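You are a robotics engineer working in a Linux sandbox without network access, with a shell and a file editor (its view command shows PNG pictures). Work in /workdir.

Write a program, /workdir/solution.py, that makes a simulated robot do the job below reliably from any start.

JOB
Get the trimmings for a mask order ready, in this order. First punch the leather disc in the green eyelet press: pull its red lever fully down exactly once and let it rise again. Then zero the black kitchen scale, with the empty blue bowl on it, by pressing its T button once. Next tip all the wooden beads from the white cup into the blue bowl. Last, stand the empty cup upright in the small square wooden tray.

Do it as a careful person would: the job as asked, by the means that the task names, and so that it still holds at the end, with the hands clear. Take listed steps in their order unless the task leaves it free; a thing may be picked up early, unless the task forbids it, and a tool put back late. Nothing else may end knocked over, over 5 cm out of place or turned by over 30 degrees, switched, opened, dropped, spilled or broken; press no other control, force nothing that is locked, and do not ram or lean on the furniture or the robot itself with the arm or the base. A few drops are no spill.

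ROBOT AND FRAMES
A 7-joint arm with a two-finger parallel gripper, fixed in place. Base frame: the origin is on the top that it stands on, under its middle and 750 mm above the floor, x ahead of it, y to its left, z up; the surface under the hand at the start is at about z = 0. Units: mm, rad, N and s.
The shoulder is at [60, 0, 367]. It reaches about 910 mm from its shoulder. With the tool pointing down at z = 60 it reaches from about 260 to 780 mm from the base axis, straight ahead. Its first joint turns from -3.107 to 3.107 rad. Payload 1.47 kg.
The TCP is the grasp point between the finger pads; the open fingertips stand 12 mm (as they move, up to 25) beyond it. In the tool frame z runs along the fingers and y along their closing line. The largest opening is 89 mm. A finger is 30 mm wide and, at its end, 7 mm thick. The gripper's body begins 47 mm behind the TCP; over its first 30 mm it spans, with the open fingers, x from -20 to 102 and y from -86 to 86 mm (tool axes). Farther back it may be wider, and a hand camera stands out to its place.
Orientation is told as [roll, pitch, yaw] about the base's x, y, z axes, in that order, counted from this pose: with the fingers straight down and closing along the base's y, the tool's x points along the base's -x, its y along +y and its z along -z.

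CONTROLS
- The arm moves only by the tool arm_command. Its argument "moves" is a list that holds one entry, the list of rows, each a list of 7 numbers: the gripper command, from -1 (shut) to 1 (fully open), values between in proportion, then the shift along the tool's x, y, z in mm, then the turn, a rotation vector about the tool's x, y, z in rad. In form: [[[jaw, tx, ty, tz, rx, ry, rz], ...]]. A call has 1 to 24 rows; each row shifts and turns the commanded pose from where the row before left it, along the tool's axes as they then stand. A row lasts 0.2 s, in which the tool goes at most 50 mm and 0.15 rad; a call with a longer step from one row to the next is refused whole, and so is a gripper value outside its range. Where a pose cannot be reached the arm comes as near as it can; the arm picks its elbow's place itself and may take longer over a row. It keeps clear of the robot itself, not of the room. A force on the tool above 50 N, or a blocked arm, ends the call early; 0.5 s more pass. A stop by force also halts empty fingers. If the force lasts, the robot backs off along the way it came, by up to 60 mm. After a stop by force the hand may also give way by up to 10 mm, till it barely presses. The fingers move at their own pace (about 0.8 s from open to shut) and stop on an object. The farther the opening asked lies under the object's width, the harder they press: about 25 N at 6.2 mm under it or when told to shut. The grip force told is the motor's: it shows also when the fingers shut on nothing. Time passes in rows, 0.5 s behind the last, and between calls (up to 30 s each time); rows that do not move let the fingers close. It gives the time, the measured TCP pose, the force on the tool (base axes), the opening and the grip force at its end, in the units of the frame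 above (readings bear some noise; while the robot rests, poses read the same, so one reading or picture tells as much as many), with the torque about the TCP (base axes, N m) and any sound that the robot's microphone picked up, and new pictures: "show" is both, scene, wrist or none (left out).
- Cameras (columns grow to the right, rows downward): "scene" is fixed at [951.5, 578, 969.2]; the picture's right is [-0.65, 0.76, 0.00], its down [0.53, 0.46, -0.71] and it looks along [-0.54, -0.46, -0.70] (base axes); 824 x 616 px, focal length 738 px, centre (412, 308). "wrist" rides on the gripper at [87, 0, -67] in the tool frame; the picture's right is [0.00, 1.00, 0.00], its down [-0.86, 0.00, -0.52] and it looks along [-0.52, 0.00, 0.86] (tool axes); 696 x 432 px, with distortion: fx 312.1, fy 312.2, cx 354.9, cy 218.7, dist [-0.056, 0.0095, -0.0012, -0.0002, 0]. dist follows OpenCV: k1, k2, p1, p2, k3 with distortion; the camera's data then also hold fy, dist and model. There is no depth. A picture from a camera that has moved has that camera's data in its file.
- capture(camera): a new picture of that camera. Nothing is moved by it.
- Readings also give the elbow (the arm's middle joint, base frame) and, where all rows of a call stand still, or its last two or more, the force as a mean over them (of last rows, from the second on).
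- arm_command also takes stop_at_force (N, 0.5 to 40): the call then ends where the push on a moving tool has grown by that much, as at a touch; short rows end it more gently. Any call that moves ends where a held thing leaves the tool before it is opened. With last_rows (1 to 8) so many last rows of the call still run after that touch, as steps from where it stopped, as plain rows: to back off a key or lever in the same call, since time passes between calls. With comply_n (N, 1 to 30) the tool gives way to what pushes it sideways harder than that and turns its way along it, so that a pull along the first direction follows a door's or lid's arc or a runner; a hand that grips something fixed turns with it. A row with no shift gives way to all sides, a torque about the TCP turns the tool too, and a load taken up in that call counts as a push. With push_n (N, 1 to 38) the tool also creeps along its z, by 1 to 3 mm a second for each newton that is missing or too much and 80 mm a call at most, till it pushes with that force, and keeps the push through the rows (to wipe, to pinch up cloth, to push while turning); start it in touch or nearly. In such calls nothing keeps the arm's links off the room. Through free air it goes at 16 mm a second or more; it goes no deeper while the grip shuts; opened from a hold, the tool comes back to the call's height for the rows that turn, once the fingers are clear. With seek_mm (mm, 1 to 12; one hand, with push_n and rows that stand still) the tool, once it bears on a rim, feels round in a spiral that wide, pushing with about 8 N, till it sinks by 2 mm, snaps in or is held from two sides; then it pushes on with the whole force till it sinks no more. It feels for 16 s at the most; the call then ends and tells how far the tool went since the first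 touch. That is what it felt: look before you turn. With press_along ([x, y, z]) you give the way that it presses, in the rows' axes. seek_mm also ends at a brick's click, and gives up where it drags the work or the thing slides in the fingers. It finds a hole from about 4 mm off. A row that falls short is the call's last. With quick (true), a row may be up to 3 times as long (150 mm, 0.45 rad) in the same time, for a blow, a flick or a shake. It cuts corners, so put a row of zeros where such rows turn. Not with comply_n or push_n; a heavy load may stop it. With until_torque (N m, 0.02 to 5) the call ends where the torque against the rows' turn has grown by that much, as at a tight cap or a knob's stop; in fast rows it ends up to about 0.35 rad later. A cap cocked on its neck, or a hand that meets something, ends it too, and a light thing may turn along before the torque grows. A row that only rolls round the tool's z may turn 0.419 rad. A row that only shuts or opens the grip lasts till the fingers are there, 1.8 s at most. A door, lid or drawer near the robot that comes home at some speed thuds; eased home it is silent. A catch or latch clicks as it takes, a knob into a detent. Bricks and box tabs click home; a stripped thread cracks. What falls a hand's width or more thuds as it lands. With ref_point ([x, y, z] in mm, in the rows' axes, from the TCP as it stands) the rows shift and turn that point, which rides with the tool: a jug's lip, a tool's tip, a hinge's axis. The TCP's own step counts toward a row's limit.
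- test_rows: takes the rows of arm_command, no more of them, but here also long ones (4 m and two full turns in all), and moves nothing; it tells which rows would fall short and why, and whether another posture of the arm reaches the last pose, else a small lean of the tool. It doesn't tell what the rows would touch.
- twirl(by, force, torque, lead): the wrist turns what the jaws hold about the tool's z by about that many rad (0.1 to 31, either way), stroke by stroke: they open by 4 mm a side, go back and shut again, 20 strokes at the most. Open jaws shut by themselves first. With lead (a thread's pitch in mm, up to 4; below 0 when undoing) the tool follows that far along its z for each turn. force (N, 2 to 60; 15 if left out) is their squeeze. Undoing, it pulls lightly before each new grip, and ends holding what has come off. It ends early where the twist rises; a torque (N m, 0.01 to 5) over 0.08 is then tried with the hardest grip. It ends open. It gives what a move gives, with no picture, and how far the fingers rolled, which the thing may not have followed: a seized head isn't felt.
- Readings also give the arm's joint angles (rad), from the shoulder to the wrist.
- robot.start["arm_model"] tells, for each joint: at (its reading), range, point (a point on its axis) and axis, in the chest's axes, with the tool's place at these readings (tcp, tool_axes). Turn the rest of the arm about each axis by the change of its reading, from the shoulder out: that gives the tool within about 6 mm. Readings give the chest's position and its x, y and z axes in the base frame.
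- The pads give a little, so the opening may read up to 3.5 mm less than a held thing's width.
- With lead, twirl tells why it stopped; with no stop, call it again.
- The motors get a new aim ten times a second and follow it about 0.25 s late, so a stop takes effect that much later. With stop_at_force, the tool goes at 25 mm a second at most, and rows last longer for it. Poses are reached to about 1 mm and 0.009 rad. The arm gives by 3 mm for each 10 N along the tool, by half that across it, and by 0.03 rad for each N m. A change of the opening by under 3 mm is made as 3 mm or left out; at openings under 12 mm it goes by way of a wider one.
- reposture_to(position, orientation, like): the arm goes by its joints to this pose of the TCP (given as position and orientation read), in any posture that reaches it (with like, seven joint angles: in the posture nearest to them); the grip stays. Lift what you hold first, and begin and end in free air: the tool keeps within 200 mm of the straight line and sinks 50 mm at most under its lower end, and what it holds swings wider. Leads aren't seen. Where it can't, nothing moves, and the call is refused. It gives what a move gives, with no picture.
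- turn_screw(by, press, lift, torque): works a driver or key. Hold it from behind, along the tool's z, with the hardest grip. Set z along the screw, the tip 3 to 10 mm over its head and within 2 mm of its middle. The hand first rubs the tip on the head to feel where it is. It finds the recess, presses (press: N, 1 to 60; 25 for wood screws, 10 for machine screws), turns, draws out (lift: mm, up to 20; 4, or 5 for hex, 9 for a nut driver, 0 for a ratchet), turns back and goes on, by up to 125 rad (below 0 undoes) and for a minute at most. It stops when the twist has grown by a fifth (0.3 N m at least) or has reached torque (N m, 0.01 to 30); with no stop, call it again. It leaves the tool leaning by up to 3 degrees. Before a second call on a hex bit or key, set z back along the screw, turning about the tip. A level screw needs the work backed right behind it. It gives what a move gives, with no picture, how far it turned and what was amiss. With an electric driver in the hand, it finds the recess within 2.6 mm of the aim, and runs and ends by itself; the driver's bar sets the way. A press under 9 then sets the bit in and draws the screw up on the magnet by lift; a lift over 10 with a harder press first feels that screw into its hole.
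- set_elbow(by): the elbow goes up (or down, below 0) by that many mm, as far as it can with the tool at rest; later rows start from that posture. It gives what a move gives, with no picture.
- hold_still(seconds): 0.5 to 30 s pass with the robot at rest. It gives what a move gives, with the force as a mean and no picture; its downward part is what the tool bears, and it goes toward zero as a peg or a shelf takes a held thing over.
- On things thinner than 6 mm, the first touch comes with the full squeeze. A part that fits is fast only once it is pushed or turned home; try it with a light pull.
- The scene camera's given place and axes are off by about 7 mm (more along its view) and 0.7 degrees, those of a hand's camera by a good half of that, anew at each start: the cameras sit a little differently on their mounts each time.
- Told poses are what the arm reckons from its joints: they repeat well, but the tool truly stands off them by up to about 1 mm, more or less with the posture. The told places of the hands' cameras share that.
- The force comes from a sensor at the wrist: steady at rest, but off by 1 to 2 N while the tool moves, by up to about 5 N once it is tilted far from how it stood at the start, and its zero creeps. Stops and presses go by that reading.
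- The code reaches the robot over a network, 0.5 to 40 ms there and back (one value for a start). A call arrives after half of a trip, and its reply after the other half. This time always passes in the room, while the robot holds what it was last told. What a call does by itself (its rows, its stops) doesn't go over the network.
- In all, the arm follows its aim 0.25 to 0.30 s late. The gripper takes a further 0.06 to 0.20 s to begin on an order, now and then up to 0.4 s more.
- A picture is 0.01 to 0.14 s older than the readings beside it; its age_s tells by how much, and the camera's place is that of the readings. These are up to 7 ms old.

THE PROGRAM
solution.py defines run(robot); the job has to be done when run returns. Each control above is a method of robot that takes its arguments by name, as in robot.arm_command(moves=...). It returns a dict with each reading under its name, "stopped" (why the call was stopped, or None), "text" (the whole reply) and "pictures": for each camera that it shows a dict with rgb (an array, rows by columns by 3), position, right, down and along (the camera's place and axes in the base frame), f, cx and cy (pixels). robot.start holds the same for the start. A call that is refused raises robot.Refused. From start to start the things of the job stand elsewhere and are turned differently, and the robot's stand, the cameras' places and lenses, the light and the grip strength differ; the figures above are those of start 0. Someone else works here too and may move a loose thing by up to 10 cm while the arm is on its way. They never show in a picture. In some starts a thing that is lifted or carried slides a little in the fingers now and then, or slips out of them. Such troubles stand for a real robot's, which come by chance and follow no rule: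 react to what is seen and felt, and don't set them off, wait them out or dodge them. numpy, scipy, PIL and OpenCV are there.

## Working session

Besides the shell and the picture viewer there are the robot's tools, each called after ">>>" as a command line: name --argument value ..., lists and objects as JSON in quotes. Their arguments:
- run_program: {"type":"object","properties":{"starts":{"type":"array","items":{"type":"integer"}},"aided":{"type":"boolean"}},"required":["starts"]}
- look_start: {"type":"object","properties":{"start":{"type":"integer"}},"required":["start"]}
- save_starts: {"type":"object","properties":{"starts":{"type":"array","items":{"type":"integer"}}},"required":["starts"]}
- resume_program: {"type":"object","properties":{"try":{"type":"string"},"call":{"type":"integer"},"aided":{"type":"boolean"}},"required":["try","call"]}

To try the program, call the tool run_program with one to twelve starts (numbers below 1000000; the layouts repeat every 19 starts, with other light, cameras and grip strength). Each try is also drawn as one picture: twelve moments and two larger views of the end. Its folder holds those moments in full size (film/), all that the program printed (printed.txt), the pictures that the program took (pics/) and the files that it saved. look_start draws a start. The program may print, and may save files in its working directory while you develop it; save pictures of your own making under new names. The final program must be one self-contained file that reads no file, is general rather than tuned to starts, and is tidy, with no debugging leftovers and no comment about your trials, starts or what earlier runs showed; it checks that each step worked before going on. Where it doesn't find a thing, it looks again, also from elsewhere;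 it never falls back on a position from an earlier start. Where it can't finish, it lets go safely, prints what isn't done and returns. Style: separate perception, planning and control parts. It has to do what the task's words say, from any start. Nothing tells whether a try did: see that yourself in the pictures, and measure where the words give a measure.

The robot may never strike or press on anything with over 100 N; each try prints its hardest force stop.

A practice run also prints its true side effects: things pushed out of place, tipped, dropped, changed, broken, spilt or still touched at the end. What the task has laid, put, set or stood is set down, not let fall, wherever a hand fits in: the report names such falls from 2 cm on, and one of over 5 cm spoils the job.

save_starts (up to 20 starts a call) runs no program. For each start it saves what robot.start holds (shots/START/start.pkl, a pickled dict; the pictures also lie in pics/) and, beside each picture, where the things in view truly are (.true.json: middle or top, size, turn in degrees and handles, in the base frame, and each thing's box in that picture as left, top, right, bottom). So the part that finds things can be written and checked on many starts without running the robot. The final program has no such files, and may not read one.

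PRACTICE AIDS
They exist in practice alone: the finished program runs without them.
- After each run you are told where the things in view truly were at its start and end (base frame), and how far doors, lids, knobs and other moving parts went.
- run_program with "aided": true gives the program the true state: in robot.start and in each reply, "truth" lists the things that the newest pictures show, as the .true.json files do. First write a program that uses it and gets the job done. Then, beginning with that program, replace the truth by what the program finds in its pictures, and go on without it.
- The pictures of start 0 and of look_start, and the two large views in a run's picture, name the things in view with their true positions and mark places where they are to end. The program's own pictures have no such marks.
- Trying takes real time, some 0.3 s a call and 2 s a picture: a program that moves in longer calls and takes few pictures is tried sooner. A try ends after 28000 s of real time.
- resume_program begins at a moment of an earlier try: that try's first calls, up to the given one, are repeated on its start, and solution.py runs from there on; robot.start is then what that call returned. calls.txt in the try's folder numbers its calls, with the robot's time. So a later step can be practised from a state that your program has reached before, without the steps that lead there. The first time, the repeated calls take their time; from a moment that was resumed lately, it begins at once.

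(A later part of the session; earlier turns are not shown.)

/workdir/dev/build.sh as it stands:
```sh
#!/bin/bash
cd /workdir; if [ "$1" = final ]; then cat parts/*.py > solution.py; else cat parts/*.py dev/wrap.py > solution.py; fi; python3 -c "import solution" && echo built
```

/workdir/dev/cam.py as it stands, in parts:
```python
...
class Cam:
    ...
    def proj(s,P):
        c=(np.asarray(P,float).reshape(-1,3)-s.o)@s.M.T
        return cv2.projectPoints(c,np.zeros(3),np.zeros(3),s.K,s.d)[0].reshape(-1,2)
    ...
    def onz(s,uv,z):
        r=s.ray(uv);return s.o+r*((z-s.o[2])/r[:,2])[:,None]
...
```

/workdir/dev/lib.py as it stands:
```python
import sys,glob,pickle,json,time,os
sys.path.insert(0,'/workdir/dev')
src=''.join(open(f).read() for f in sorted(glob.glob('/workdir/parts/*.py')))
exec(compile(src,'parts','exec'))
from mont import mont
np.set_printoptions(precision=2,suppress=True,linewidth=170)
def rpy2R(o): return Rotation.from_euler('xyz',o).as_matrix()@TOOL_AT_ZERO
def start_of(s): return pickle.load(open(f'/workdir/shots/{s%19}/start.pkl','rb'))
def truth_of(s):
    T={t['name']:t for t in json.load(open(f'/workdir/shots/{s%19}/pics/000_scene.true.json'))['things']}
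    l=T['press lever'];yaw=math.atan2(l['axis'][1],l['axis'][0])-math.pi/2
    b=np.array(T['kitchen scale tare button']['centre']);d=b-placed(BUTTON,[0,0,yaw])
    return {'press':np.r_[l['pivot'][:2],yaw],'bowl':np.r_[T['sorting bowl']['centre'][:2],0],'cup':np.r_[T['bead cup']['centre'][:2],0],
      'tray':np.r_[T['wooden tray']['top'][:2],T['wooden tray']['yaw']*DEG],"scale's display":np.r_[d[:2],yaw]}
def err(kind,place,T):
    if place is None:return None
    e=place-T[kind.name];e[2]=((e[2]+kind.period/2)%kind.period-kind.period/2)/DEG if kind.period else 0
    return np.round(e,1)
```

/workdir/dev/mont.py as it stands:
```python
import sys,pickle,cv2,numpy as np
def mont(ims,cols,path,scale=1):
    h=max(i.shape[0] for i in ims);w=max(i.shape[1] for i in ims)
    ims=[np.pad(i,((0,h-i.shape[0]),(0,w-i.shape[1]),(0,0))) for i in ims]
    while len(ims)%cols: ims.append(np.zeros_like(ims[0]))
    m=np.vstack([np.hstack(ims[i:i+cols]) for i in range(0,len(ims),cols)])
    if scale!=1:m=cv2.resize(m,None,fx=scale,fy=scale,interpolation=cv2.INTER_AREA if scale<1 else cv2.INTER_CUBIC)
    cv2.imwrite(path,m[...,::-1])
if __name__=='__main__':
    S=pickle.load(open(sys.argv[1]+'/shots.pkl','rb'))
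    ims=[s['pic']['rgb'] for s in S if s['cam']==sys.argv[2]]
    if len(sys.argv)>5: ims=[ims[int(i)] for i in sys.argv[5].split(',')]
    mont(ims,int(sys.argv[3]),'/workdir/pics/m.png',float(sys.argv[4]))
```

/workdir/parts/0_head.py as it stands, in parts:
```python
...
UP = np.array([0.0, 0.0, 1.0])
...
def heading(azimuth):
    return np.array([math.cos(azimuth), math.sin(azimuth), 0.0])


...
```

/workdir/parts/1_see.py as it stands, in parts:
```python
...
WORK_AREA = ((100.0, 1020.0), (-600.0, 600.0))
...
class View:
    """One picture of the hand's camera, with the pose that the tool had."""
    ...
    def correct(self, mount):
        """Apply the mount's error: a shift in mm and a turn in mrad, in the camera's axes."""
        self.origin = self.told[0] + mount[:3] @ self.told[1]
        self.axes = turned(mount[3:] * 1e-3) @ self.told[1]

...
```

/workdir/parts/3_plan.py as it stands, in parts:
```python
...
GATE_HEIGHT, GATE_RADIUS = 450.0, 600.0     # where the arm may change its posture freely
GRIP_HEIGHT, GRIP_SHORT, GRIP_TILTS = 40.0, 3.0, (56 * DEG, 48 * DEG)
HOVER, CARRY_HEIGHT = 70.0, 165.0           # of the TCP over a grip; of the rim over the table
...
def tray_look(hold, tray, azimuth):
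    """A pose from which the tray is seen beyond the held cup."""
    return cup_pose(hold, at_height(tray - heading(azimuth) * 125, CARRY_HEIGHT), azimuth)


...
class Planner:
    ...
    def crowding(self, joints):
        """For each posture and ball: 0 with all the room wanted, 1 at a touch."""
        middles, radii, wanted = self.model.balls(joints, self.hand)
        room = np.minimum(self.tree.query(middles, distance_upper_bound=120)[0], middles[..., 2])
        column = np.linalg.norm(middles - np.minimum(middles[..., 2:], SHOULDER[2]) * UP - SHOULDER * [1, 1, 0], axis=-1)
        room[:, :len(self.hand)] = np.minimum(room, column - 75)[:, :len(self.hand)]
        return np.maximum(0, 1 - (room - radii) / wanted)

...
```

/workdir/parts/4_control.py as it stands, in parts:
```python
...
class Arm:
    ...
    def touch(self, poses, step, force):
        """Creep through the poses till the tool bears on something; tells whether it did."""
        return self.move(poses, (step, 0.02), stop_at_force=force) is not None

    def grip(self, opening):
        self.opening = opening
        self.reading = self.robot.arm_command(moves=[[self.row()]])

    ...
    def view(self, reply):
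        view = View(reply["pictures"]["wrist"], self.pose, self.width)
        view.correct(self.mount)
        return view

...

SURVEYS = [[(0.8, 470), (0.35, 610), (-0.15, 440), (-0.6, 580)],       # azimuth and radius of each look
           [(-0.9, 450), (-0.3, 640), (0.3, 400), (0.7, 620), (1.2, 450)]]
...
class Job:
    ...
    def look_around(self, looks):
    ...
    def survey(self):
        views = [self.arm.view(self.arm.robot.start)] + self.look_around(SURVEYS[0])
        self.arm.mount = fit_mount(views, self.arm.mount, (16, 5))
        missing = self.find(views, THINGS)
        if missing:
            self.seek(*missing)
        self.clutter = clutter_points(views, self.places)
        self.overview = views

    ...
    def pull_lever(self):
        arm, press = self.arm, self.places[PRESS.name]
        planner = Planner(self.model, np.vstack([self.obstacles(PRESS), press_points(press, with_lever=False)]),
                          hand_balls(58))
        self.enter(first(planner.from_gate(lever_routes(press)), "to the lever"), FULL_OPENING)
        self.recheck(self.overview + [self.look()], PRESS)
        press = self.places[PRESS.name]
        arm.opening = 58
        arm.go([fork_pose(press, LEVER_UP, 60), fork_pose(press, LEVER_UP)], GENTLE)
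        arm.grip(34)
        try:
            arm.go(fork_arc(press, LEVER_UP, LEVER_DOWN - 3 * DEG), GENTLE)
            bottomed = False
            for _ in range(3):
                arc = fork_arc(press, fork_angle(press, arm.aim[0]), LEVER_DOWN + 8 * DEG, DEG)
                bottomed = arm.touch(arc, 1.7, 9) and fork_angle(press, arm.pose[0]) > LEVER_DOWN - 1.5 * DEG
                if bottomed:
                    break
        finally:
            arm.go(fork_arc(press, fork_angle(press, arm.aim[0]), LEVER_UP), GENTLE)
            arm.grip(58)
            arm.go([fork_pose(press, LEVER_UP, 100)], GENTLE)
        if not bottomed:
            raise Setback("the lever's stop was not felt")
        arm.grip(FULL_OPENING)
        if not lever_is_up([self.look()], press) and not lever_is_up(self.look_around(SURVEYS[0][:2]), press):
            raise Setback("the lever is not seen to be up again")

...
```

```bash
cd /workdir/runs/007_start0; cut -c1-210 events.txt
```

```text
  view 0 survey
  view 1 look<look<look_around<survey
  view 2 look<look<look_around<survey
  view 3 look<look<look_around<survey
  view 4 look<look<look_around<survey
  note press [375.13 333.38   5.49]
  note bowl [659.19  92.15  -0.  ]
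  note scale's display [733.62  17.29   5.49]
  note cup [346.25 195.96  -0.01]
  note tray [ 699.27 -191.      1.01]
  plan from_gate<pull_lever 7 of 9 (np.float64(0.36), np.float64(0.0), array([ 0.29, -0.4 ,  0.15,  2.18,  0.46,  1.13, -0.44]), array([-0.08,  0.85,  0.02,  1.7 ,  1.08,  1.73, -1.08]))
  move go<enter<pull_lever t 23.9 p [401.8 258.3 436.5] q [ 0.3  -0.4   0.16  2.21  0.46  1.1  -0.45] F [0.4, 0.0, -0.6] w 88.9   
  view 5 look<look<pull_lever
  note press [375.14 333.67   5.5 ]
  move go<pull_lever t 28.1 p [408.  299.5 344.8] q [ 0.35 -0.25  0.24  2.34  0.52  0.81 -0.47] F [0.5, -0.1, -0.8] w 58.1   
  move go<pull_lever t 35.5 p [502.1 203.9 206.8] q [-0.03  0.72 -0.01  1.78  1.07  1.67 -1.09] F [0.1, 1.2, 0.9] w 34.6   
  move touch<pull_lever t 38.6 p [504.6 202.2 192.5] q [-0.06  0.83  0.01  1.71  1.09  1.73 -1.08] F [0.3, 1.0, 2.0] w 34.6 {'stop_at_force': 9} STOP stopped in row 13: the force on the tool changed by as much 
  move go<pull_lever t 45.3 p [411.1 298.9 346.5] q [ 0.33 -0.24  0.24  2.34  0.55  0.81 -0.49] F [0.3, 0.3, -0.6] w 33.8   
  move go<pull_lever t 48.0 p [405.2 256.3 437.3] q [ 0.28 -0.39  0.15  2.2   0.47  1.11 -0.46] F [0.4, 0.3, -0.8] w 58.1   
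  view 6 look<look<pull_lever
  plan from_gate<approach_button<zero_scale 44 of 45 (np.float64(0.15), np.float64(4.521287059282343), array([ 0.08,  0.05, -0.  ,  1.82, -0.  ,  0.79,  0.  ]), array([ 0.08,  1.  , -0.  ,  1.53, -0.  ,  0.12, 
  move go<enter<approach_button<zero_scale t 54.1 p [719.3  50.3 241. ] q [ 0.07  0.46  0.    1.87 -0.01  0.32  0.  ] F [0.3, 0.4, -0.5] w 0.0   
  view 7 look<look<approach_button<zero_scale
  note bowl [658.95  91.57   0.02]
  note scale's display [732.81  16.69   5.51]
  move go<approach_button<zero_scale t 55.5 p [718.8  49.8 130.7] q [ 0.08  0.69 -0.    1.88 -0.01  0.08  0.01] F [0.2, 0.1, -0.5] w 0.0   
  view 8 look<look<approach_button<zero_scale
  note scale's display [732.84  16.01   5.5 ]
  move go<zero_scale t 57.6 p [774.2  53.1  58.5] q [ 0.07  1.    0.    1.53 -0.01  0.11  0.  ] F [0.2, 0.2, -0.5] w 0.0   
  move touch<zero_scale t 61.3 p [773.7  52.9  49.2] q [ 0.07  1.03  0.    1.52 -0.01  0.1   0.  ] F [-0.1, 0.2, 1.5] w 0.0 {'stop_at_force': 4} STOP stopped in row 16: the force on the tool changed by as much 
  move go<zero_scale t 63.3 p [718.7  50.8 129.5] q [ 0.07  0.69  0.01  1.88 -0.01  0.08  0.  ] F [0.2, 0.3, -0.6] w 0.0   
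  view 9 look<look<zero_scale
  grip plan (np.float64(0.5), array([120.,  56.]), array([-1.37,  1.11,  1.97,  2.17, -0.04,  1.28, -1.32]), array([-1.13,  1.35,  0.95,  2.35, -0.55,  0.7 , -1.81])) 9.2
  plan from_here<from_here<rise<enter<take_cup<pour 3 of 3 (np.float64(0.1), np.float64(0.0), None, array([ 0.06,  0.05,  0.02,  1.82,  0.  ,  0.79, -0.  ]))
  move go<rise<enter<take_cup<pour t 78.4 p [658.5  45.1 447.7] q [ 0.05  0.05  0.02  1.82  0.01  0.79 -0.01] F [0.2, 0.4, -0.7] w 0.0   
  move go<enter<take_cup<pour t 85.1 p [347.4 193.3 110.3] q [-1.25  1.27  1.14  2.45 -0.5   0.79 -1.72] F [0.4, 0.3, -0.8] w 88.9   
  view 10 look<look<take_cup<pour
  note cup [348.33 194.21  -0.02]
  move go<take_cup<pour t 86.3 p [349.3 191.9  85.2] q [-1.21  1.3   1.07  2.41 -0.53  0.76 -1.75] F [0.6, 0.2, -0.9] w 88.9   
  move touch<take_cup<pour t 88.7 p [349.  191.7  40.7] q [-1.14  1.36  0.96  2.35 -0.57  0.71 -1.8 ] F [0.5, 0.5, -0.8] w 88.9 {'stop_at_force': 8}  
  view 11 look<look<take_cup<pour
  note cup [348.05 194.26  -0.01]
  view 12 look<check_hold<pour
  hold (array([ 2.81, -0.86, 19.76]), 56.0)
  plan from_here<from_here<pour 27 of 54 (np.float64(0.57), array([ 93.69, 128.69]), None, array([ 0.17,  0.94,  0.41,  1.76, -1.82,  1.53, -0.55]))
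  move go<pour t 93.3 p [348.4 192.1 145.8] q [-1.31  1.23  1.24  2.48 -0.44  0.84 -1.69] F [0.5, 0.3, -1.8] w 63.8   
  view 13 look<check_hold<pour
  hold (array([ 2.63, -0.84, 20.06]), 56.0)
  move go<pour t 97.9 p [660.8  45.  119.2] q [-0.95  1.46  1.16  1.41 -0.3   1.09 -1.72] F [0.6, 0.6, -1.8] w 63.8   
  move go<pour t 101.6 p [690.   49.5 120.6] q [-0.55  1.16  0.96  1.27 -0.75  1.22 -1.85] F [-0.1, -0.3, -0.7] w 63.8   
  view 14 look<check_hold<pour
  hold (array([ 3.64, -0.93, 20.37]), 56.0)
  note bowl [659.88  91.46   0.02]
  move go<pour t 103.8 p [688.8  53.3 115.3] q [-0.5   0.99  0.85  1.55 -1.05  1.   -1.53] F [-0.2, -0.2, -0.5] w 63.8   
  move go<pour t 109.2 p [677.5  66.9 114.9] q [-0.18  0.83  0.59  1.76 -1.57  1.06 -0.9 ] F [-0.2, 0.3, -0.3] w 63.8   
  view 15 look<check_hold<pour
  hold (array([ 4.65, -0.7 , 20.  ]), 56.0)
  move go<pour t 113.5 p [663.3  83.8 122.3] q [ 0.07  0.89  0.47  1.78 -1.78  1.41 -0.61] F [-0.1, 0.9, 0.3] w 63.8   
  view 16 look<check_hold<pour
  hold (array([ 4.83, -1.04, 19.11]), 56.0)
  move go<pour t 121.8 p [690.8  48.3 122.7] q [-0.54  1.15  0.95  1.26 -0.73  1.23 -1.86] F [0.0, -0.2, -0.6] w 63.8   
  view 17 look<check_hold<pour
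  hold (array([ 3.51, -0.72, 20.23]), 56.0)
  move go<pour t 125.7 p [660.9  44.5 118.1] q [-0.94  1.44  1.14  1.4  -0.27  1.09 -1.75] F [0.9, 0.7, -2.0] w 63.8   
  view 18 look<check_hold<pour
  hold (array([ 2.68, -0.85, 20.03]), 56.0)
  plan from_here<from_here<stand_cup 22 of 51 (np.float64(0.12), np.float64(58.36499981790352), None, array([-1.16,  1.58,  1.06,  1.22, -0.21,  0.86, -1.73]))
  move go<stand_cup t 130.8 p [ 628.8 -299.5  146. ] q [-1.4   1.4   1.12  1.26 -0.18  1.11 -1.72] F [0.9, 0.8, -2.1] w 63.8   
  view 19 look<check_hold<stand_cup
  hold (array([ 2.42, -1.02, 19.98]), 56.0)
  note tray [ 699.47 -193.32    1.02]
  move go<stand_cup t 132.9 p [ 695.2 -195.7  119.8] q [-1.23  1.43  1.1   1.35 -0.18  0.86 -1.65] F [1.1, 0.8, -2.0] w 63.8   
  view 20 look<check_hold<stand_cup
  hold (array([ 3.49, -0.98, 18.4 ]), 56.0)
  move go<stand_cup t 134.1 p [ 695.2 -195.8   61.1] q [-1.18  1.53  1.05  1.26 -0.19  0.85 -1.72] F [1.0, 0.9, -1.9] w 63.8   
  view 21 look<check_hold<stand_cup
  hold (array([ 3.53, -0.88, 18.24]), 56.0)
  move touch<stand_cup t 137.8 p [ 695.7 -196.1   45.3] q [-1.17  1.57  1.04  1.23 -0.19  0.85 -1.74] F [1.3, 0.8, -1.0] w 63.8 {'stop_at_force': 3} STOP stopped in row 16: the force on the tool changed by as m
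  move go<stand_cup t 140.3 p [ 695.3 -195.   115.6] q [-1.23  1.43  1.08  1.35 -0.16  0.86 -1.66] F [1.0, 0.9, -1.7] w 88.9   
  view 22 look<look<stand_cup
  note cup [ 698.22 -193.4     1.04]
  plan from_here<from_here<rise<stand_cup 3 of 3 (np.float64(0.09), np.float64(0.0), None, array([-1.54,  0.91,  1.47,  1.52,  0.03,  1.14, -1.33]))
  move go<rise<stand_cup t 142.9 p [ 633.9 -175.8  450.9] q [-1.54  0.9   1.46  1.52  0.04  1.15 -1.33] F [0.7, 1.0, -1.6] w 88.9   
```

View /workdir/runs/007_start0/film.png

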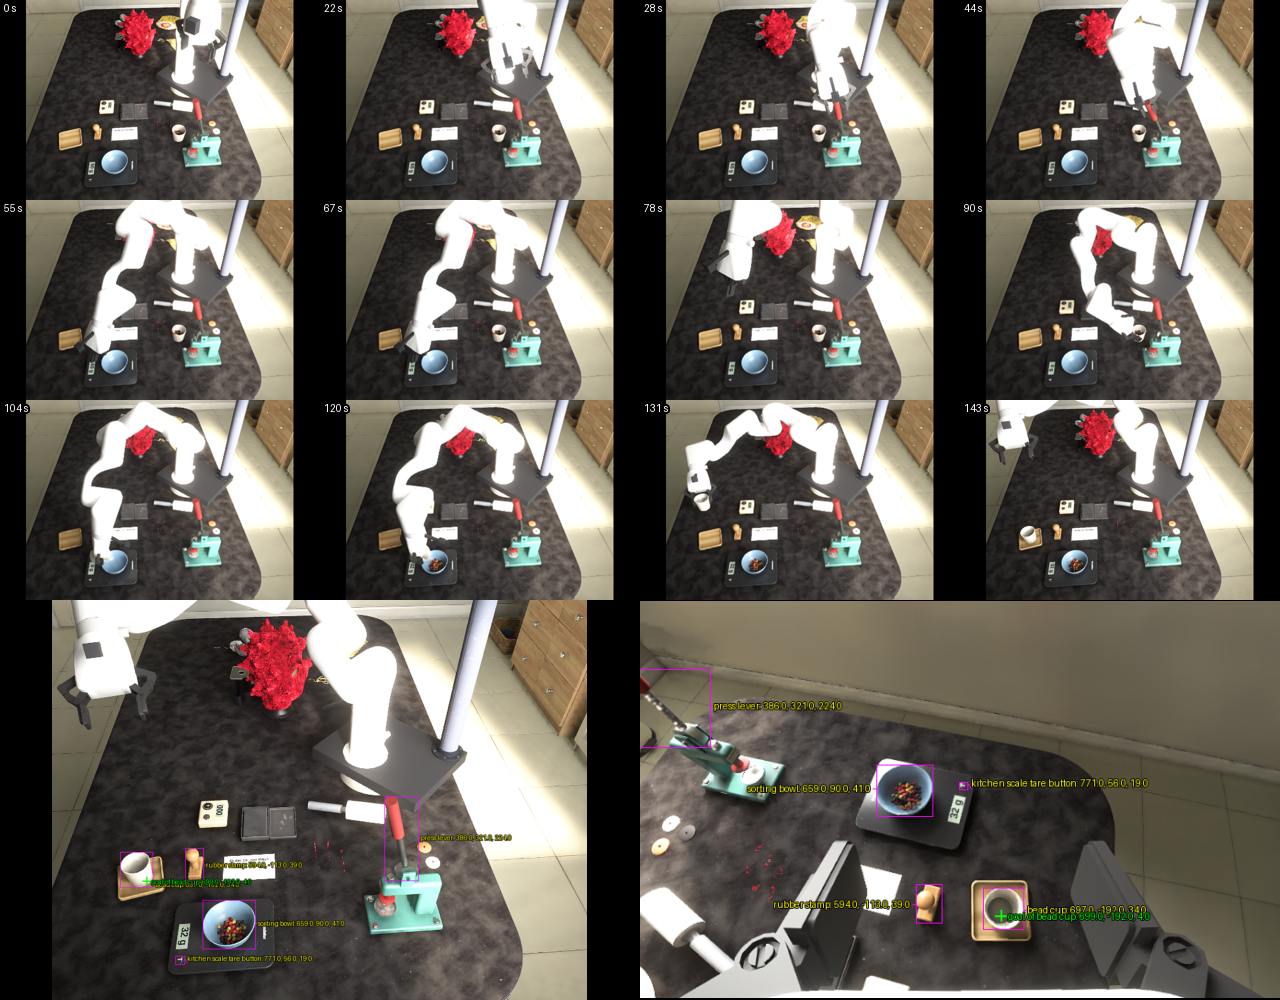

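```bash
cd /workdir/dev; cat >> lib.py <<'E'
def load(run):
    d=glob.glob(f'/workdir/runs/{run}*')[0] if not os.path.isdir(str(run)) else run
    L=pickle.load(open(d+'/log.pkl','rb'));V=[];m=L['views'][-1]['mount']
    for e in L['views']:
        v=View(e['pic'],e['tool'],e['width']);v.correct(m);v.e=e;V.append(v)
    return V
def show(V,idx,cols=3,scale=.62):
    ims=[]
    for i in idx:
        im=np.ascontiguousarray(V[i].rgb.astype(np.uint8));cv2.putText(im,str(i),(5,25),0,.9,(0,255,0),2);ims.append(im)
    mont(ims,cols,'/workdir/pics/m.png',scale)
E
python3 -c "
from lib import *
V=load('007');show(V,[0,1,2,3,4,5,7,8,9,13,14,15,16,17,18,19,20,22])"
```

```text
(no output)
```

View /workdir/pics/m.png

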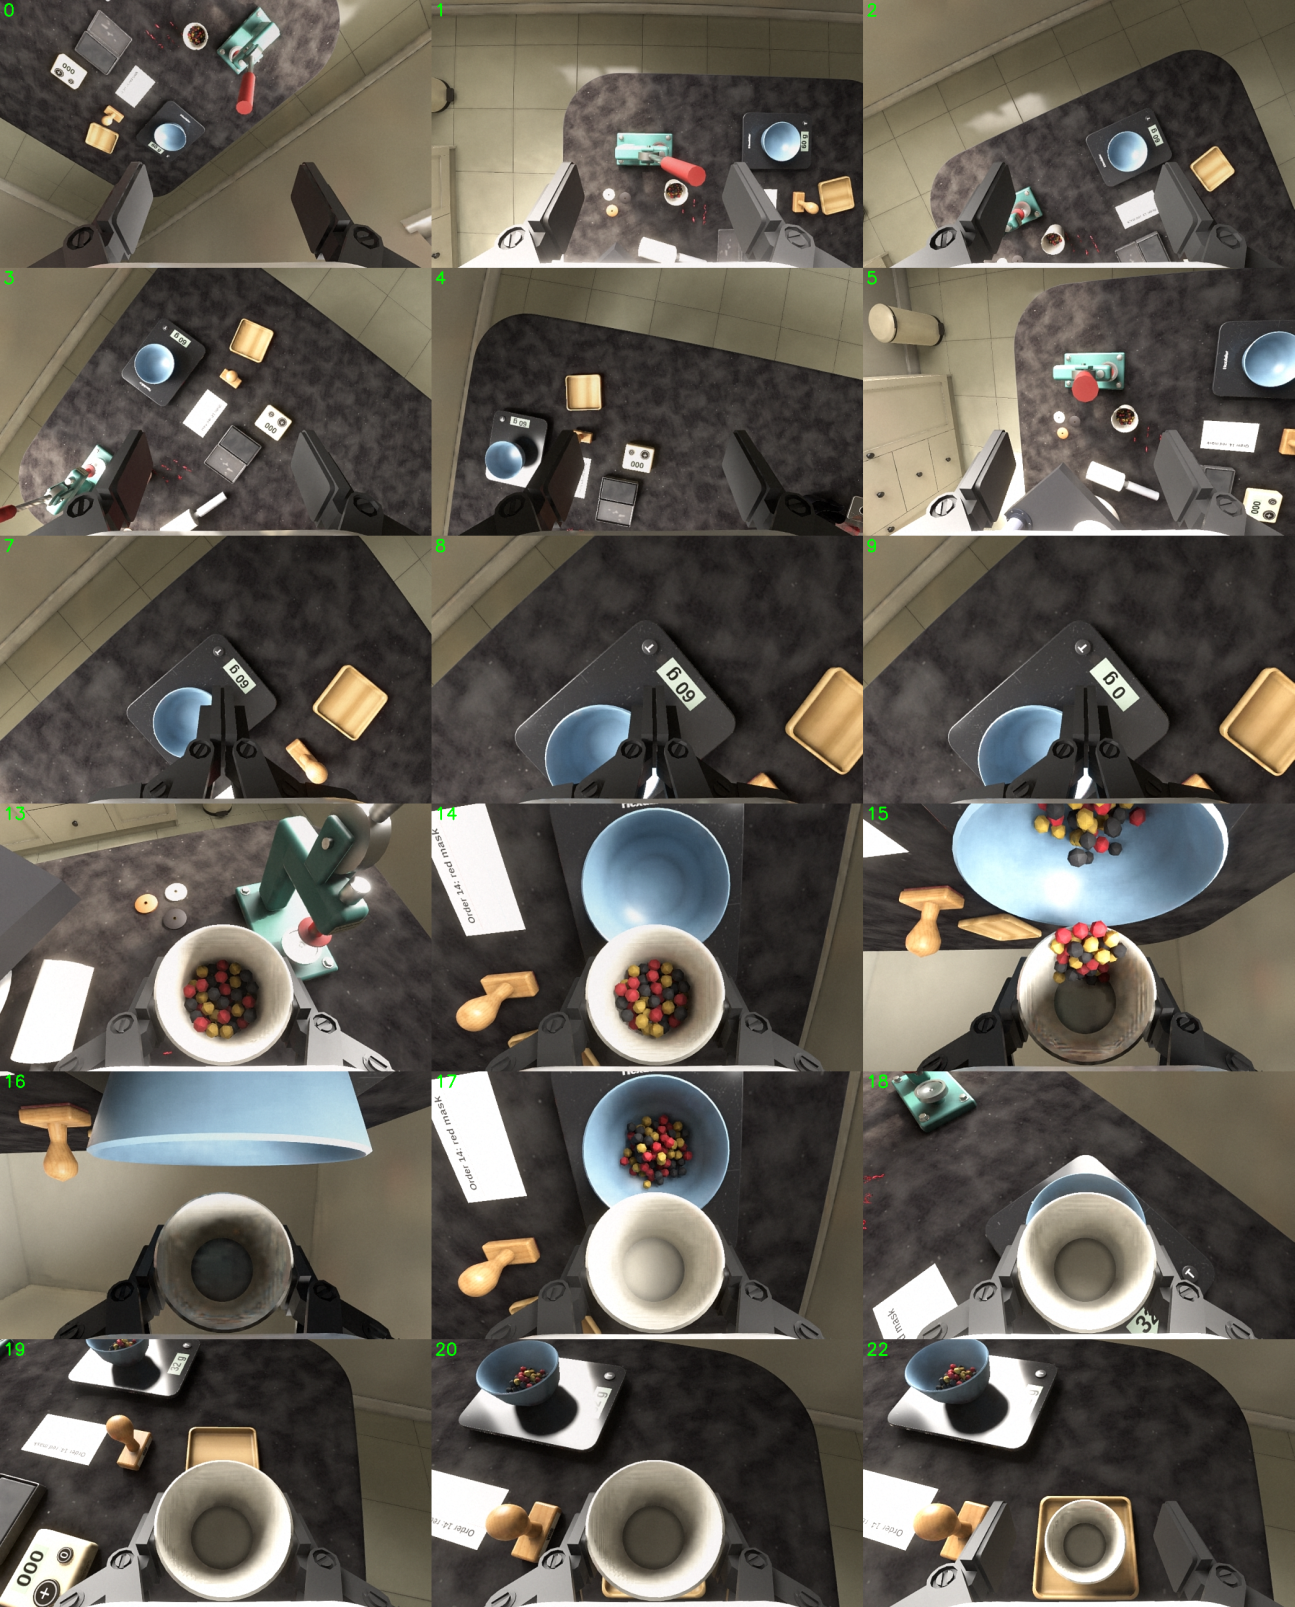

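```bash
cd /workdir/dev; python3 - <<'E'
from lib import *
from cam import Cam
c=Cam(start_of(0)['pictures']['scene'])
f=c.onz([[348,172]],0)[0];print(f)
for z in range(0,450,50):print(z,c.proj(f+UP*z))
ims=[start_of(s)['pictures']['scene']['rgb'][:330] for s in (1,2,3,4,6,12,14,17)]
mont(ims,2,'../pics/m.png',.8)
E
```

```text
[ -31.57 -458.76    0.  ]
0 [[348. 172.]]
50 [[346.64 153.3 ]]
100 [[345.22 133.79]]
150 [[343.74 113.41]]
200 [[342.19  92.1 ]]
250 [[340.57  69.81]]
300 [[338.87  46.45]]
350 [[337.09  21.96]]
400 [[335.22  -3.75]]
```

View /workdir/pics/m.png

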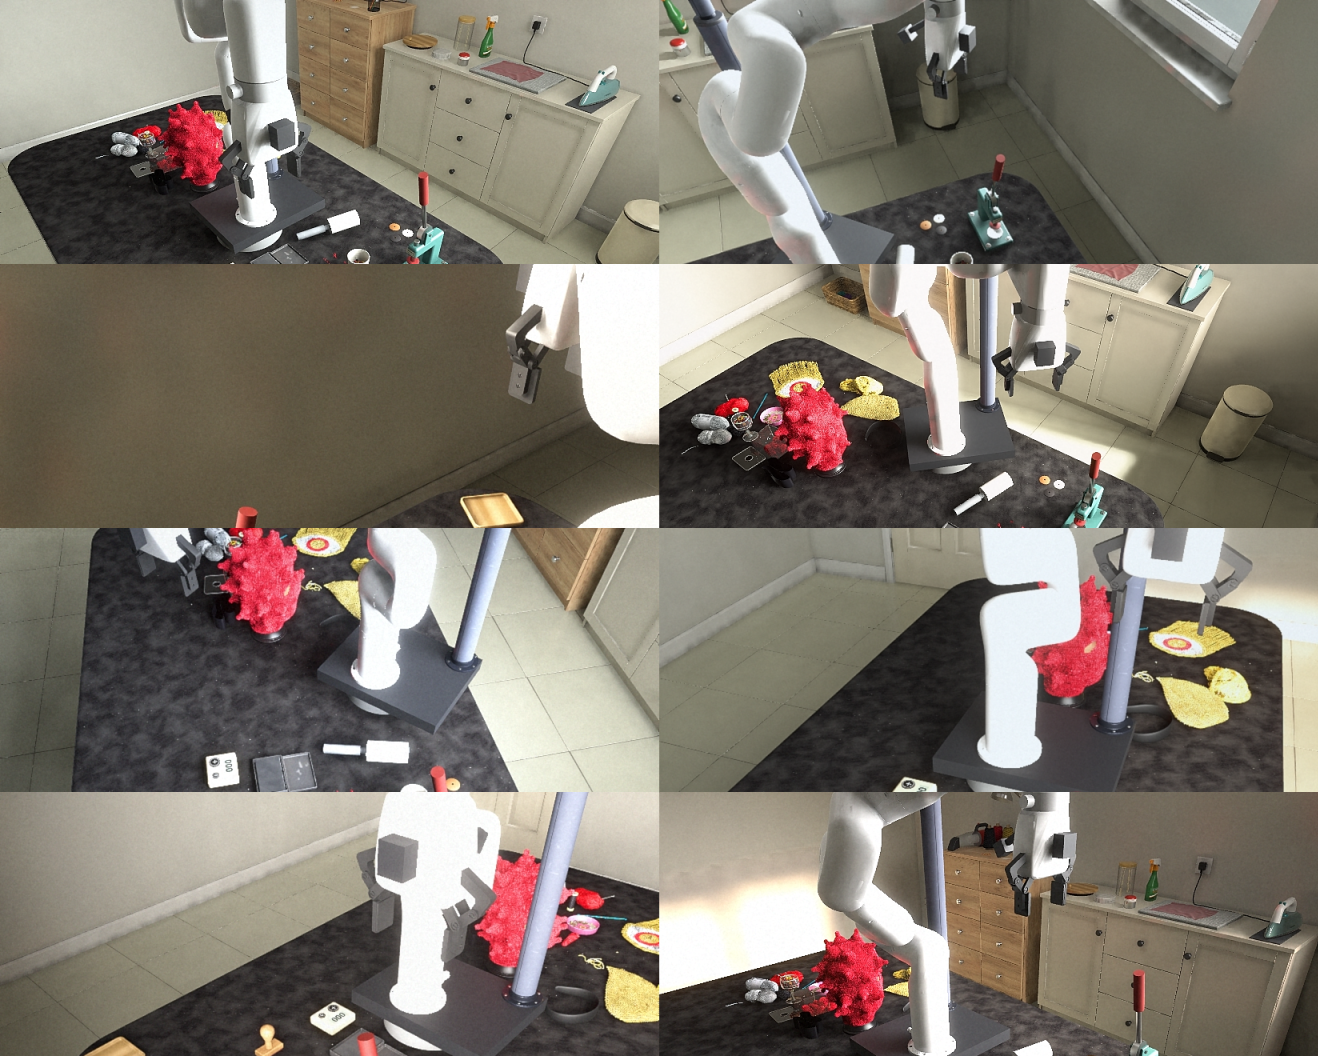

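```bash
cd /workdir/dev; python3 - <<'E'
from lib import *
from cam import Cam
for s in range(19):
    c=Cam(start_of(s)['pictures']['scene']);r=c.rgb.astype(int)
    m=((r[...,0]>1.7*r[...,1])&(r[...,0]>90)).astype(np.uint8)
    n,l,st,ce=cv2.connectedComponentsWithStats(m);k=1+st[1:,4].argmax()
    print(s,np.round(truth_of(s)['press'][:2]),st[k],c.onz(ce[k],180)[0].round())
E
```

```text
0 [375. 332.] [  285    28   118   143 10394] [ -38. -460.  180.]
1 [500. 270.] [ 166  126  113  106 5620] [-333.    2.  180.]
2 [375. 403.] [   0  417  114  139 9910] [ -23. -350.  180.]
3 [500. 270.] [ 287  303   35   94 1208] [676. 131. 180.]
4 [410. 368.] [ 132  147  108  112 6745] [ -33. -447.  180.]
5 [375. 403.] [ 339    9  109  141 9543] [ -52. -374.  180.]
6 [410. 368.] [ 272    0  110  133 9600] [ -25. -423.  180.]
7 [375. 403.] [  287     0   122   127 10315] [ -44. -370.  180.]
8 [375. 403.] [ 100  162  112  121 7676] [ -60. -383.  180.]
9 [375. 403.] [ 343  118  107  132 8688] [  25. -315.  180.]
10 [375. 403.] [ 207  124  116  120 7088] [ -26. -374.  180.]
11 [375. 403.] [ 371   75  102  128 8016] [ -26. -371.  180.]
12 [500. 270.] [ 465   59  103  153 7777] [-295.   51.  180.]
13 [500. 270.] [ 541   83   81  142 4596] [-308.   63.  180.]
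14 [500. 270.] [ 592   72   84  148 6784] [-330.    9.  180.]
15 [375. 403.] [ 122  124  120  131 8390] [ -39. -373.  180.]
16 [375. 403.] [ 340    0  112  137 9895] [ -58. -377.  180.]
17 [500. 270.] [ 178  171  109  122 6979] [-301.  -13.  180.]
18 [375. 403.] [  77  235  122  128 7891] [ -63. -356.  180.]
```

```bash
cd /workdir; python3 - <<'E'
s=open('parts/3_plan.py').read()
s=s.replace('''        column = np.linalg.norm(''','''        unseen = np.hypot(np.maximum(middles[..., 0] - WORK_AREA[0][0], 0), np.maximum(middles[..., 2] - UNSEEN_HEIGHT, 0))
        room = np.minimum(room, unseen)
        column = np.linalg.norm(''')
s=s.replace('''GRIP_HEIGHT, GRIP_SHORT''','''UNSEEN_HEIGHT = 340.0                       # what stands behind the surveyed area is taken to be this tall
GRIP_HEIGHT, GRIP_SHORT''',1)
s=s.replace("heading(azimuth) * 125, CARRY_HEIGHT)","heading(azimuth) * 170, CARRY_HEIGHT)")
open('parts/3_plan.py','w').write(s)
s=open('parts/4_control.py').read()
s=s.replace("[(0.8, 470), (0.35, 610), (-0.15, 440), (-0.6, 580)]","[(0.95, 400), (0.45, 520), (0.1, 300), (-0.2, 560), (-0.7, 400)]")
s=s.replace("arm.touch(arc, 1.7, 9)","arm.touch(arc, 1.7, 13)").replace("0.8, 4)","0.8, 6.5)")
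s=s.replace('''        views = [self.arm.view(self.arm.robot.start)] + self.look_around(SURVEYS[0])
''','''        views = [self.arm.view(self.arm.robot.start)]
        self.arm.grip(0)
        views += self.look_around(SURVEYS[0])
''')
open('parts/4_control.py','w').write(s)
E
dev/build.sh
```

```text
built
```

>>> run_program --starts '[1,2,3,4,6,7,11,13,17]' --aided true

```text
start 1: the program ran to its end; ended at 149 s after 71 calls; force stops 0; side effects: none; picture: runs/008_start1/film.png
truly, at the start (base frame, mm): press lever middle [500.0, 254.0, 224.0], turned to -0.0 degrees (shut 0.0, open 65.0); kitchen scale tare button middle [585.0, -206.0, 19.0], slid to -0.0 (shut 0.0, open 2.0); bead cup middle [376.0, 144.0, 30.0], turned 159.0 degrees; sorting bowl middle [530.0, -102.0, 41.0], turned 0.0 degrees; wooden tray top [618.0, -364.0, 4.0], turned -114.0 degrees
truly, at the end (base frame, mm): press lever middle [500.0, 254.0, 224.0], turned to -0.0 degrees (shut 0.0, open 65.0); kitchen scale tare button middle [585.0, -206.0, 19.0], slid to -0.0 (shut 0.0, open 2.0); bead cup middle [621.0, -362.0, 34.0], turned 81.0 degrees; sorting bowl middle [530.0, -102.0, 41.0], turned 0.0 degrees; wooden tray top [618.0, -364.0, 4.0], turned -114.0 degrees
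truly, parts that move: press lever turns from 0 (shut) to 65 (open) degrees: -0 at the start, -0 to 65 on the way, -0 at the end; kitchen scale tare button slides from 0 (shut) to 2 (open) mm: -0 at the start, -0 to 1.5 on the way, -0 at the end; press ram slides from 0 (shut) to 24 (open) mm: -0 at the start, -0 to 23.5 on the way, -0 at the end; roll of sticky tape turns from 0 (shut) to 360 (open) degrees: 0 at the start, 0 to 0 on the way, 0 at the end; zero key slides from 0 (shut) to 2 (open) mm: -0 at the start, -0 to -0 on the way, -0 at the end; count key slides from 0 (shut) to 2 (open) mm: -0 at the start, -0 to -0 on the way, -0 at the end

start 2: the program ran to its end; ended at 157 s after 71 calls; force stops 0; side effects: none; picture: runs/008_start2/film.png
truly, at the start (base frame, mm): press lever middle [386.0, 392.0, 224.0], turned to -0.0 degrees (shut 0.0, open 65.0); kitchen scale tare button middle [771.0, 126.0, 19.0], slid to -0.0 (shut 0.0, open 2.0); bead cup middle [350.0, 227.0, 30.0], turned -84.0 degrees; sorting bowl middle [659.0, 161.0, 41.0], turned 45.0 degrees; wooden tray top [827.0, -40.0, 4.0], turned 46.0 degrees
truly, at the end (base frame, mm): press lever middle [386.0, 392.0, 224.0], turned to -0.0 degrees (shut 0.0, open 65.0); kitchen scale tare button middle [771.0, 126.0, 19.0], slid to -0.0 (shut 0.0, open 2.0); bead cup middle [826.0, -40.0, 34.0], turned -177.0 degrees; sorting bowl middle [659.0, 161.0, 41.0], turned 45.0 degrees; wooden tray top [827.0, -40.0, 4.0], turned 46.0 degrees; rubber stamp middle [594.0, -43.0, 39.0], turned 45.0 degrees
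truly, parts that move: press lever turns from 0 (shut) to 65 (open) degrees: -0 at the start, -0 to 65 on the way, -0 at the end; kitchen scale tare button slides from 0 (shut) to 2 (open) mm: -0 at the start, -0 to 2 on the way, -0 at the end; press ram slides from 0 (shut) to 24 (open) mm: -0 at the start, -0 to 23.5 on the way, -0 at the end; roll of sticky tape turns from 0 (shut) to 360 (open) degrees: 0 at the start, 0 to 0 on the way, 0 at the end; zero key slides from 0 (shut) to 2 (open) mm: -0 at the start, -0 to -0 on the way, -0 at the end; count key slides from 0 (shut) to 2 (open) mm: -0 at the start, -0 to -0 on the way, -0 at the end

start 3: the program ran to its end; ended at 53 s after 31 calls; force stops 0; side effects: none; picture: runs/008_start3/film.png
truly, at the start (base frame, mm): press lever middle [500.0, 254.0, 224.0], turned to -0.0 degrees (shut 0.0, open 65.0); kitchen scale tare button middle [585.0, -206.0, 19.0], slid to -0.0 (shut 0.0, open 2.0); bead cup middle [551.0, 107.0, 30.0], turned -65.0 degrees; sorting bowl middle [530.0, -102.0, 41.0], turned 0.0 degrees; wooden tray top [610.0, -428.0, 4.0], turned 152.0 degrees
truly, at the end (base frame, mm): press lever middle [500.0, 254.0, 224.0], turned to -0.0 degrees (shut 0.0, open 65.0); kitchen scale tare button middle [585.0, -206.0, 19.0], slid to -0.0 (shut 0.0, open 2.0); bead cup middle [551.0, 107.0, 30.0], turned -65.0 degrees; sorting bowl middle [530.0, -102.0, 41.0], turned 0.0 degrees
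truly, parts that move: press lever turns from 0 (shut) to 65 (open) degrees: -0 at the start, -0 to -0 on the way, -0 at the end; kitchen scale tare button slides from 0 (shut) to 2 (open) mm: -0 at the start, -0 to -0 on the way, -0 at the end; press ram slides from 0 (shut) to 24 (open) mm: -0 at the start, -0 to -0 on the way, -0 at the end
Stopped: found no press. Not done: find the things; punch the leather disc; zero the scale; tip the beads into the bowl; stand the cup in the tray.

start 4: the program ran to its end; ended at 161 s after 72 calls; force stops 0; side effects: none; picture: runs/008_start4/film.png
truly, at the start (base frame, mm): press lever middle [421.0, 357.0, 224.0], turned to -0.0 degrees (shut 0.0, open 65.0); kitchen scale tare button middle [807.0, 91.0, 19.0], slid to -0.0 (shut 0.0, open 2.0); bead cup middle [535.0, 210.0, 30.0], turned -175.0 degrees; sorting bowl middle [694.0, 126.0, 41.0], turned 45.0 degrees; wooden tray top [795.0, -315.0, 4.0], turned 62.0 degrees
truly, at the end (base frame, mm): press lever middle [421.0, 357.0, 224.0], turned to -0.0 degrees (shut 0.0, open 65.0); kitchen scale tare button middle [807.0, 91.0, 19.0], slid to -0.0 (shut 0.0, open 2.0); bead cup middle [793.0, -311.0, 34.0], turned 56.0 degrees; sorting bowl middle [694.0, 126.0, 41.0], turned 45.0 degrees; wooden tray top [795.0, -315.0, 4.0], turned 62.0 degrees; zero key middle [508.0, -178.0, 25.0], slid to -0.0 (shut 0.0, open 2.0); count key middle [479.0, -206.0, 25.0], slid to -0.0 (shut 0.0, open 2.0)
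truly, parts that move: press lever turns from 0 (shut) to 65 (open) degrees: -0 at the start, -0 to 65 on the way, -0 at the end; kitchen scale tare button slides from 0 (shut) to 2 (open) mm: -0 at the start, -0 to 2 on the way, -0 at the end; press ram slides from 0 (shut) to 24 (open) mm: -0 at the start, -0 to 23.5 on the way, -0 at the end; roll of sticky tape turns from 0 (shut) to 360 (open) degrees: 0 at the start, 0 to 0 on the way, 0 at the end; zero key slides from 0 (shut) to 2 (open) mm: -0 at the start, -0 to -0 on the way, -0 at the end; count key slides from 0 (shut) to 2 (open) mm: -0 at the start, -0 to -0 on the way, -0 at the end

start 6: the program ran to its end; ended at 296 s after 141 calls; force stops 0; side effects: press lever is still touched; picture: runs/008_start6/film.png
truly, at the start (base frame, mm): press lever middle [421.0, 357.0, 224.0], turned to -0.0 degrees (shut 0.0, open 65.0); kitchen scale tare button middle [807.0, 91.0, 19.0], slid to -0.0 (shut 0.0, open 2.0); bead cup middle [316.0, 259.0, 30.0], turned -150.0 degrees; sorting bowl middle [694.0, 126.0, 41.0], turned 45.0 degrees; wooden tray top [899.0, -26.0, 4.0], turned -54.0 degrees
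truly, at the end (base frame, mm): press lever middle [421.0, 357.0, 224.0], turned to 0.0 degrees (shut 0.0, open 65.0); kitchen scale tare button middle [807.0, 91.0, 19.0], slid to -0.0 (shut 0.0, open 2.0); bead cup middle [316.0, 259.0, 30.0], turned -150.0 degrees; sorting bowl middle [694.0, 126.0, 41.0], turned 45.0 degrees; wooden tray top [899.0, -26.0, 4.0], turned -54.0 degrees; press ram middle [431.0, 346.0, 109.0], slid to 0.0 (shut 0.0, open 24.0); roll of sticky tape middle [220.0, 137.0, 32.0], turned to 0.0 degrees (shut 0.0, open 360.0); leather disc middle [198.0, 311.0, 2.0], turned 45.0 degrees; leather disc middle [255.0, 311.0, 2.0], turned 45.0 degrees; leather disc middle [226.0, 354.0, 2.0], turned 45.0 degrees; leather disc middle [431.0, 346.0, 75.0], turned 45.0 degrees
truly, parts that move: press lever turns from 0 (shut) to 65 (open) degrees: -0 at the start, -0 to 65 on the way, 0 at the end; kitchen scale tare button slides from 0 (shut) to 2 (open) mm: -0 at the start, -0 to 2 on the way, -0 at the end; press ram slides from 0 (shut) to 24 (open) mm: -0 at the start, -0 to 23.5 on the way, 0 at the end; roll of sticky tape turns from 0 (shut) to 360 (open) degrees: 0 at the start, 0 to 0 on the way, 0 at the end; zero key slides from 0 (shut) to 2 (open) mm: -0 at the start, -0 to -0 on the way, -0 at the end; count key slides from 0 (shut) to 2 (open) mm: -0 at the start, -0 to -0 on the way, -0 at the end
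Stopped: the arm was blocked; the commanded pose is now the measured one. Not done: tip the beads into the bowl; stand the cup in the tray.

start 7: the program ran to its end; ended at 89 s after 37 calls; force stops 1, the hardest at 50 N; side effects: press lever is still touched; picture: runs/008_start7/film.png
truly, at the start (base frame, mm): press lever middle [386.0, 392.0, 224.0], turned to -0.0 degrees (shut 0.0, open 65.0); kitchen scale tare button middle [771.0, 126.0, 19.0], slid to -0.0 (shut 0.0, open 2.0); bead cup middle [238.0, 269.0, 30.0], turned 163.0 degrees; sorting bowl middle [659.0, 161.0, 41.0], turned 45.0 degrees; wooden tray top [612.0, -225.0, 4.0], turned -58.0 degrees
truly, at the end (base frame, mm): press lever middle [386.0, 392.0, 224.0], turned to -0.0 degrees (shut 0.0, open 65.0); kitchen scale tare button middle [771.0, 126.0, 19.0], slid to -0.0 (shut 0.0, open 2.0); bead cup middle [238.0, 269.0, 30.0], turned 163.0 degrees; sorting bowl middle [659.0, 161.0, 41.0], turned 45.0 degrees; wooden tray top [612.0, -225.0, 4.0], turned -58.0 degrees; press ram middle [396.0, 382.0, 109.0], slid to -0.0 (shut 0.0, open 24.0); leather disc middle [396.0, 382.0, 75.0], turned 45.0 degrees
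truly, parts that move: press lever turns from 0 (shut) to 65 (open) degrees: -0 at the start, -0 to 65 on the way, -0 at the end; kitchen scale tare button slides from 0 (shut) to 2 (open) mm: -0 at the start, -0 to 2 on the way, -0 at the end; press ram slides from 0 (shut) to 24 (open) mm: -0 at the start, -0 to 23.5 on the way, -0 at the end; roll of sticky tape turns from 0 (shut) to 360 (open) degrees: 0 at the start, 0 to 0 on the way, 0 at the end; zero key slides from 0 (shut) to 2 (open) mm: -0 at the start, -0 to -0 on the way, -0 at the end; count key slides from 0 (shut) to 2 (open) mm: -0 at the start, -0 to -0 on the way, -0 at the end
Stopped: the force on the tool passed its limit at 50 N (the readings are from after the stop); the commanded pose is now the measured one. Not done: tip the beads into the bowl; stand the cup in the tray.

start 11: the program ran to its end; ended at 55 s after 31 calls; force stops 0; side effects: none; picture: runs/008_start11/film.png
truly, at the start (base frame, mm): press lever middle [386.0, 392.0, 224.0], turned to -0.0 degrees (shut 0.0, open 65.0); kitchen scale tare button middle [771.0, 126.0, 19.0], slid to -0.0 (shut 0.0, open 2.0); bead cup middle [586.0, 308.0, 30.0], turned 153.0 degrees; sorting bowl middle [659.0, 161.0, 41.0], turned 45.0 degrees; wooden tray top [870.0, -74.0, 4.0], turned -27.0 degrees
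truly, at the end (base frame, mm): press lever middle [386.0, 392.0, 224.0], turned to -0.0 degrees (shut 0.0, open 65.0); kitchen scale tare button middle [771.0, 126.0, 19.0], slid to -0.0 (shut 0.0, open 2.0); bead cup middle [586.0, 308.0, 30.0], turned 153.0 degrees; sorting bowl middle [659.0, 161.0, 41.0], turned 45.0 degrees; wooden tray top [870.0, -74.0, 4.0], turned -27.0 degrees; press ram middle [396.0, 382.0, 109.0], slid to -0.0 (shut 0.0, open 24.0); leather disc middle [396.0, 382.0, 75.0], turned 45.0 degrees
truly, parts that move: press lever turns from 0 (shut) to 65 (open) degrees: -0 at the start, -0 to -0 on the way, -0 at the end; kitchen scale tare button slides from 0 (shut) to 2 (open) mm: -0 at the start, -0 to -0 on the way, -0 at the end; press ram slides from 0 (shut) to 24 (open) mm: -0 at the start, -0 to -0 on the way, -0 at the end
Stopped: found no press. Not done: find the things; punch the leather disc; zero the scale; tip the beads into the bowl; stand the cup in the tray.

start 13: the program ran to its end; ended at 155 s after 95 calls; force stops 0; side effects: none; picture: runs/008_start13/film.png
truly, at the start (base frame, mm): press lever middle [500.0, 254.0, 224.0], turned to -0.0 degrees (shut 0.0, open 65.0); kitchen scale tare button middle [585.0, -206.0, 19.0], slid to -0.0 (shut 0.0, open 2.0); bead cup middle [419.0, 196.0, 30.0], turned -52.0 degrees; sorting bowl middle [530.0, -102.0, 41.0], turned 0.0 degrees; wooden tray top [620.0, -317.0, 4.0], turned -43.0 degrees
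truly, at the end (base frame, mm): press lever middle [500.0, 254.0, 224.0], turned to -0.0 degrees (shut 0.0, open 65.0); kitchen scale tare button middle [585.0, -206.0, 19.0], slid to -0.0 (shut 0.0, open 2.0); bead cup middle [419.0, 196.0, 30.0], turned -52.0 degrees; sorting bowl middle [530.0, -102.0, 41.0], turned 0.0 degrees; wooden tray top [620.0, -317.0, 4.0], turned -43.0 degrees
truly, parts that move: press lever turns from 0 (shut) to 65 (open) degrees: -0 at the start, -0 to 65 on the way, -0 at the end; kitchen scale tare button slides from 0 (shut) to 2 (open) mm: -0 at the start, -0 to -0 on the way, -0 at the end; press ram slides from 0 (shut) to 24 (open) mm: -0 at the start, -0 to 23.5 on the way, -0 at the end; roll of sticky tape turns from 0 (shut) to 360 (open) degrees: 0 at the start, 0 to 0 on the way, 0 at the end; zero key slides from 0 (shut) to 2 (open) mm: -0 at the start, -0 to -0 on the way, -0 at the end; count key slides from 0 (shut) to 2 (open) mm: -0 at the start, -0 to -0 on the way, -0 at the end
Stopped: the scale's display could not be followed. Not done: zero the scale; tip the beads into the bowl; stand the cup in the tray.

start 17: the program ran to its end; ended at 147 s after 71 calls; force stops 0; side effects: none; picture: runs/008_start17/film.png
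truly, at the start (base frame, mm): press lever middle [500.0, 254.0, 224.0], turned to -0.0 degrees (shut 0.0, open 65.0); kitchen scale tare button middle [585.0, -206.0, 19.0], slid to -0.0 (shut 0.0, open 2.0); bead cup middle [421.0, 280.0, 30.0], turned 90.0 degrees; sorting bowl middle [530.0, -102.0, 41.0], turned 0.0 degrees; wooden tray top [385.0, -400.0, 4.0], turned 171.0 degrees
truly, at the end (base frame, mm): press lever middle [500.0, 254.0, 224.0], turned to -0.0 degrees (shut 0.0, open 65.0); kitchen scale tare button middle [585.0, -206.0, 19.0], slid to -0.0 (shut 0.0, open 2.0); bead cup middle [386.0, -399.0, 34.0], turned 10.0 degrees; sorting bowl middle [530.0, -102.0, 41.0], turned 0.0 degrees; wooden tray top [385.0, -400.0, 4.0], turned 171.0 degrees; wooden tray middle [385.0, -400.0, 6.0], turned 171.0 degrees
truly, parts that move: press lever turns from 0 (shut) to 65 (open) degrees: -0 at the start, -0 to 65 on the way, -0 at the end; kitchen scale tare button slides from 0 (shut) to 2 (open) mm: -0 at the start, -0 to 1.1 on the way, -0 at the end; press ram slides from 0 (shut) to 24 (open) mm: -0 at the start, -0 to 23.5 on the way, -0 at the end; roll of sticky tape turns from 0 (shut) to 360 (open) degrees: 0 at the start, 0 to 0 on the way, 0 at the end; zero key slides from 0 (shut) to 2 (open) mm: -0 at the start, -0 to -0 on the way, -0 at the end; count key slides from 0 (shut) to 2 (open) mm: -0 at the start, -0 to -0 on the way, -0 at the end
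```

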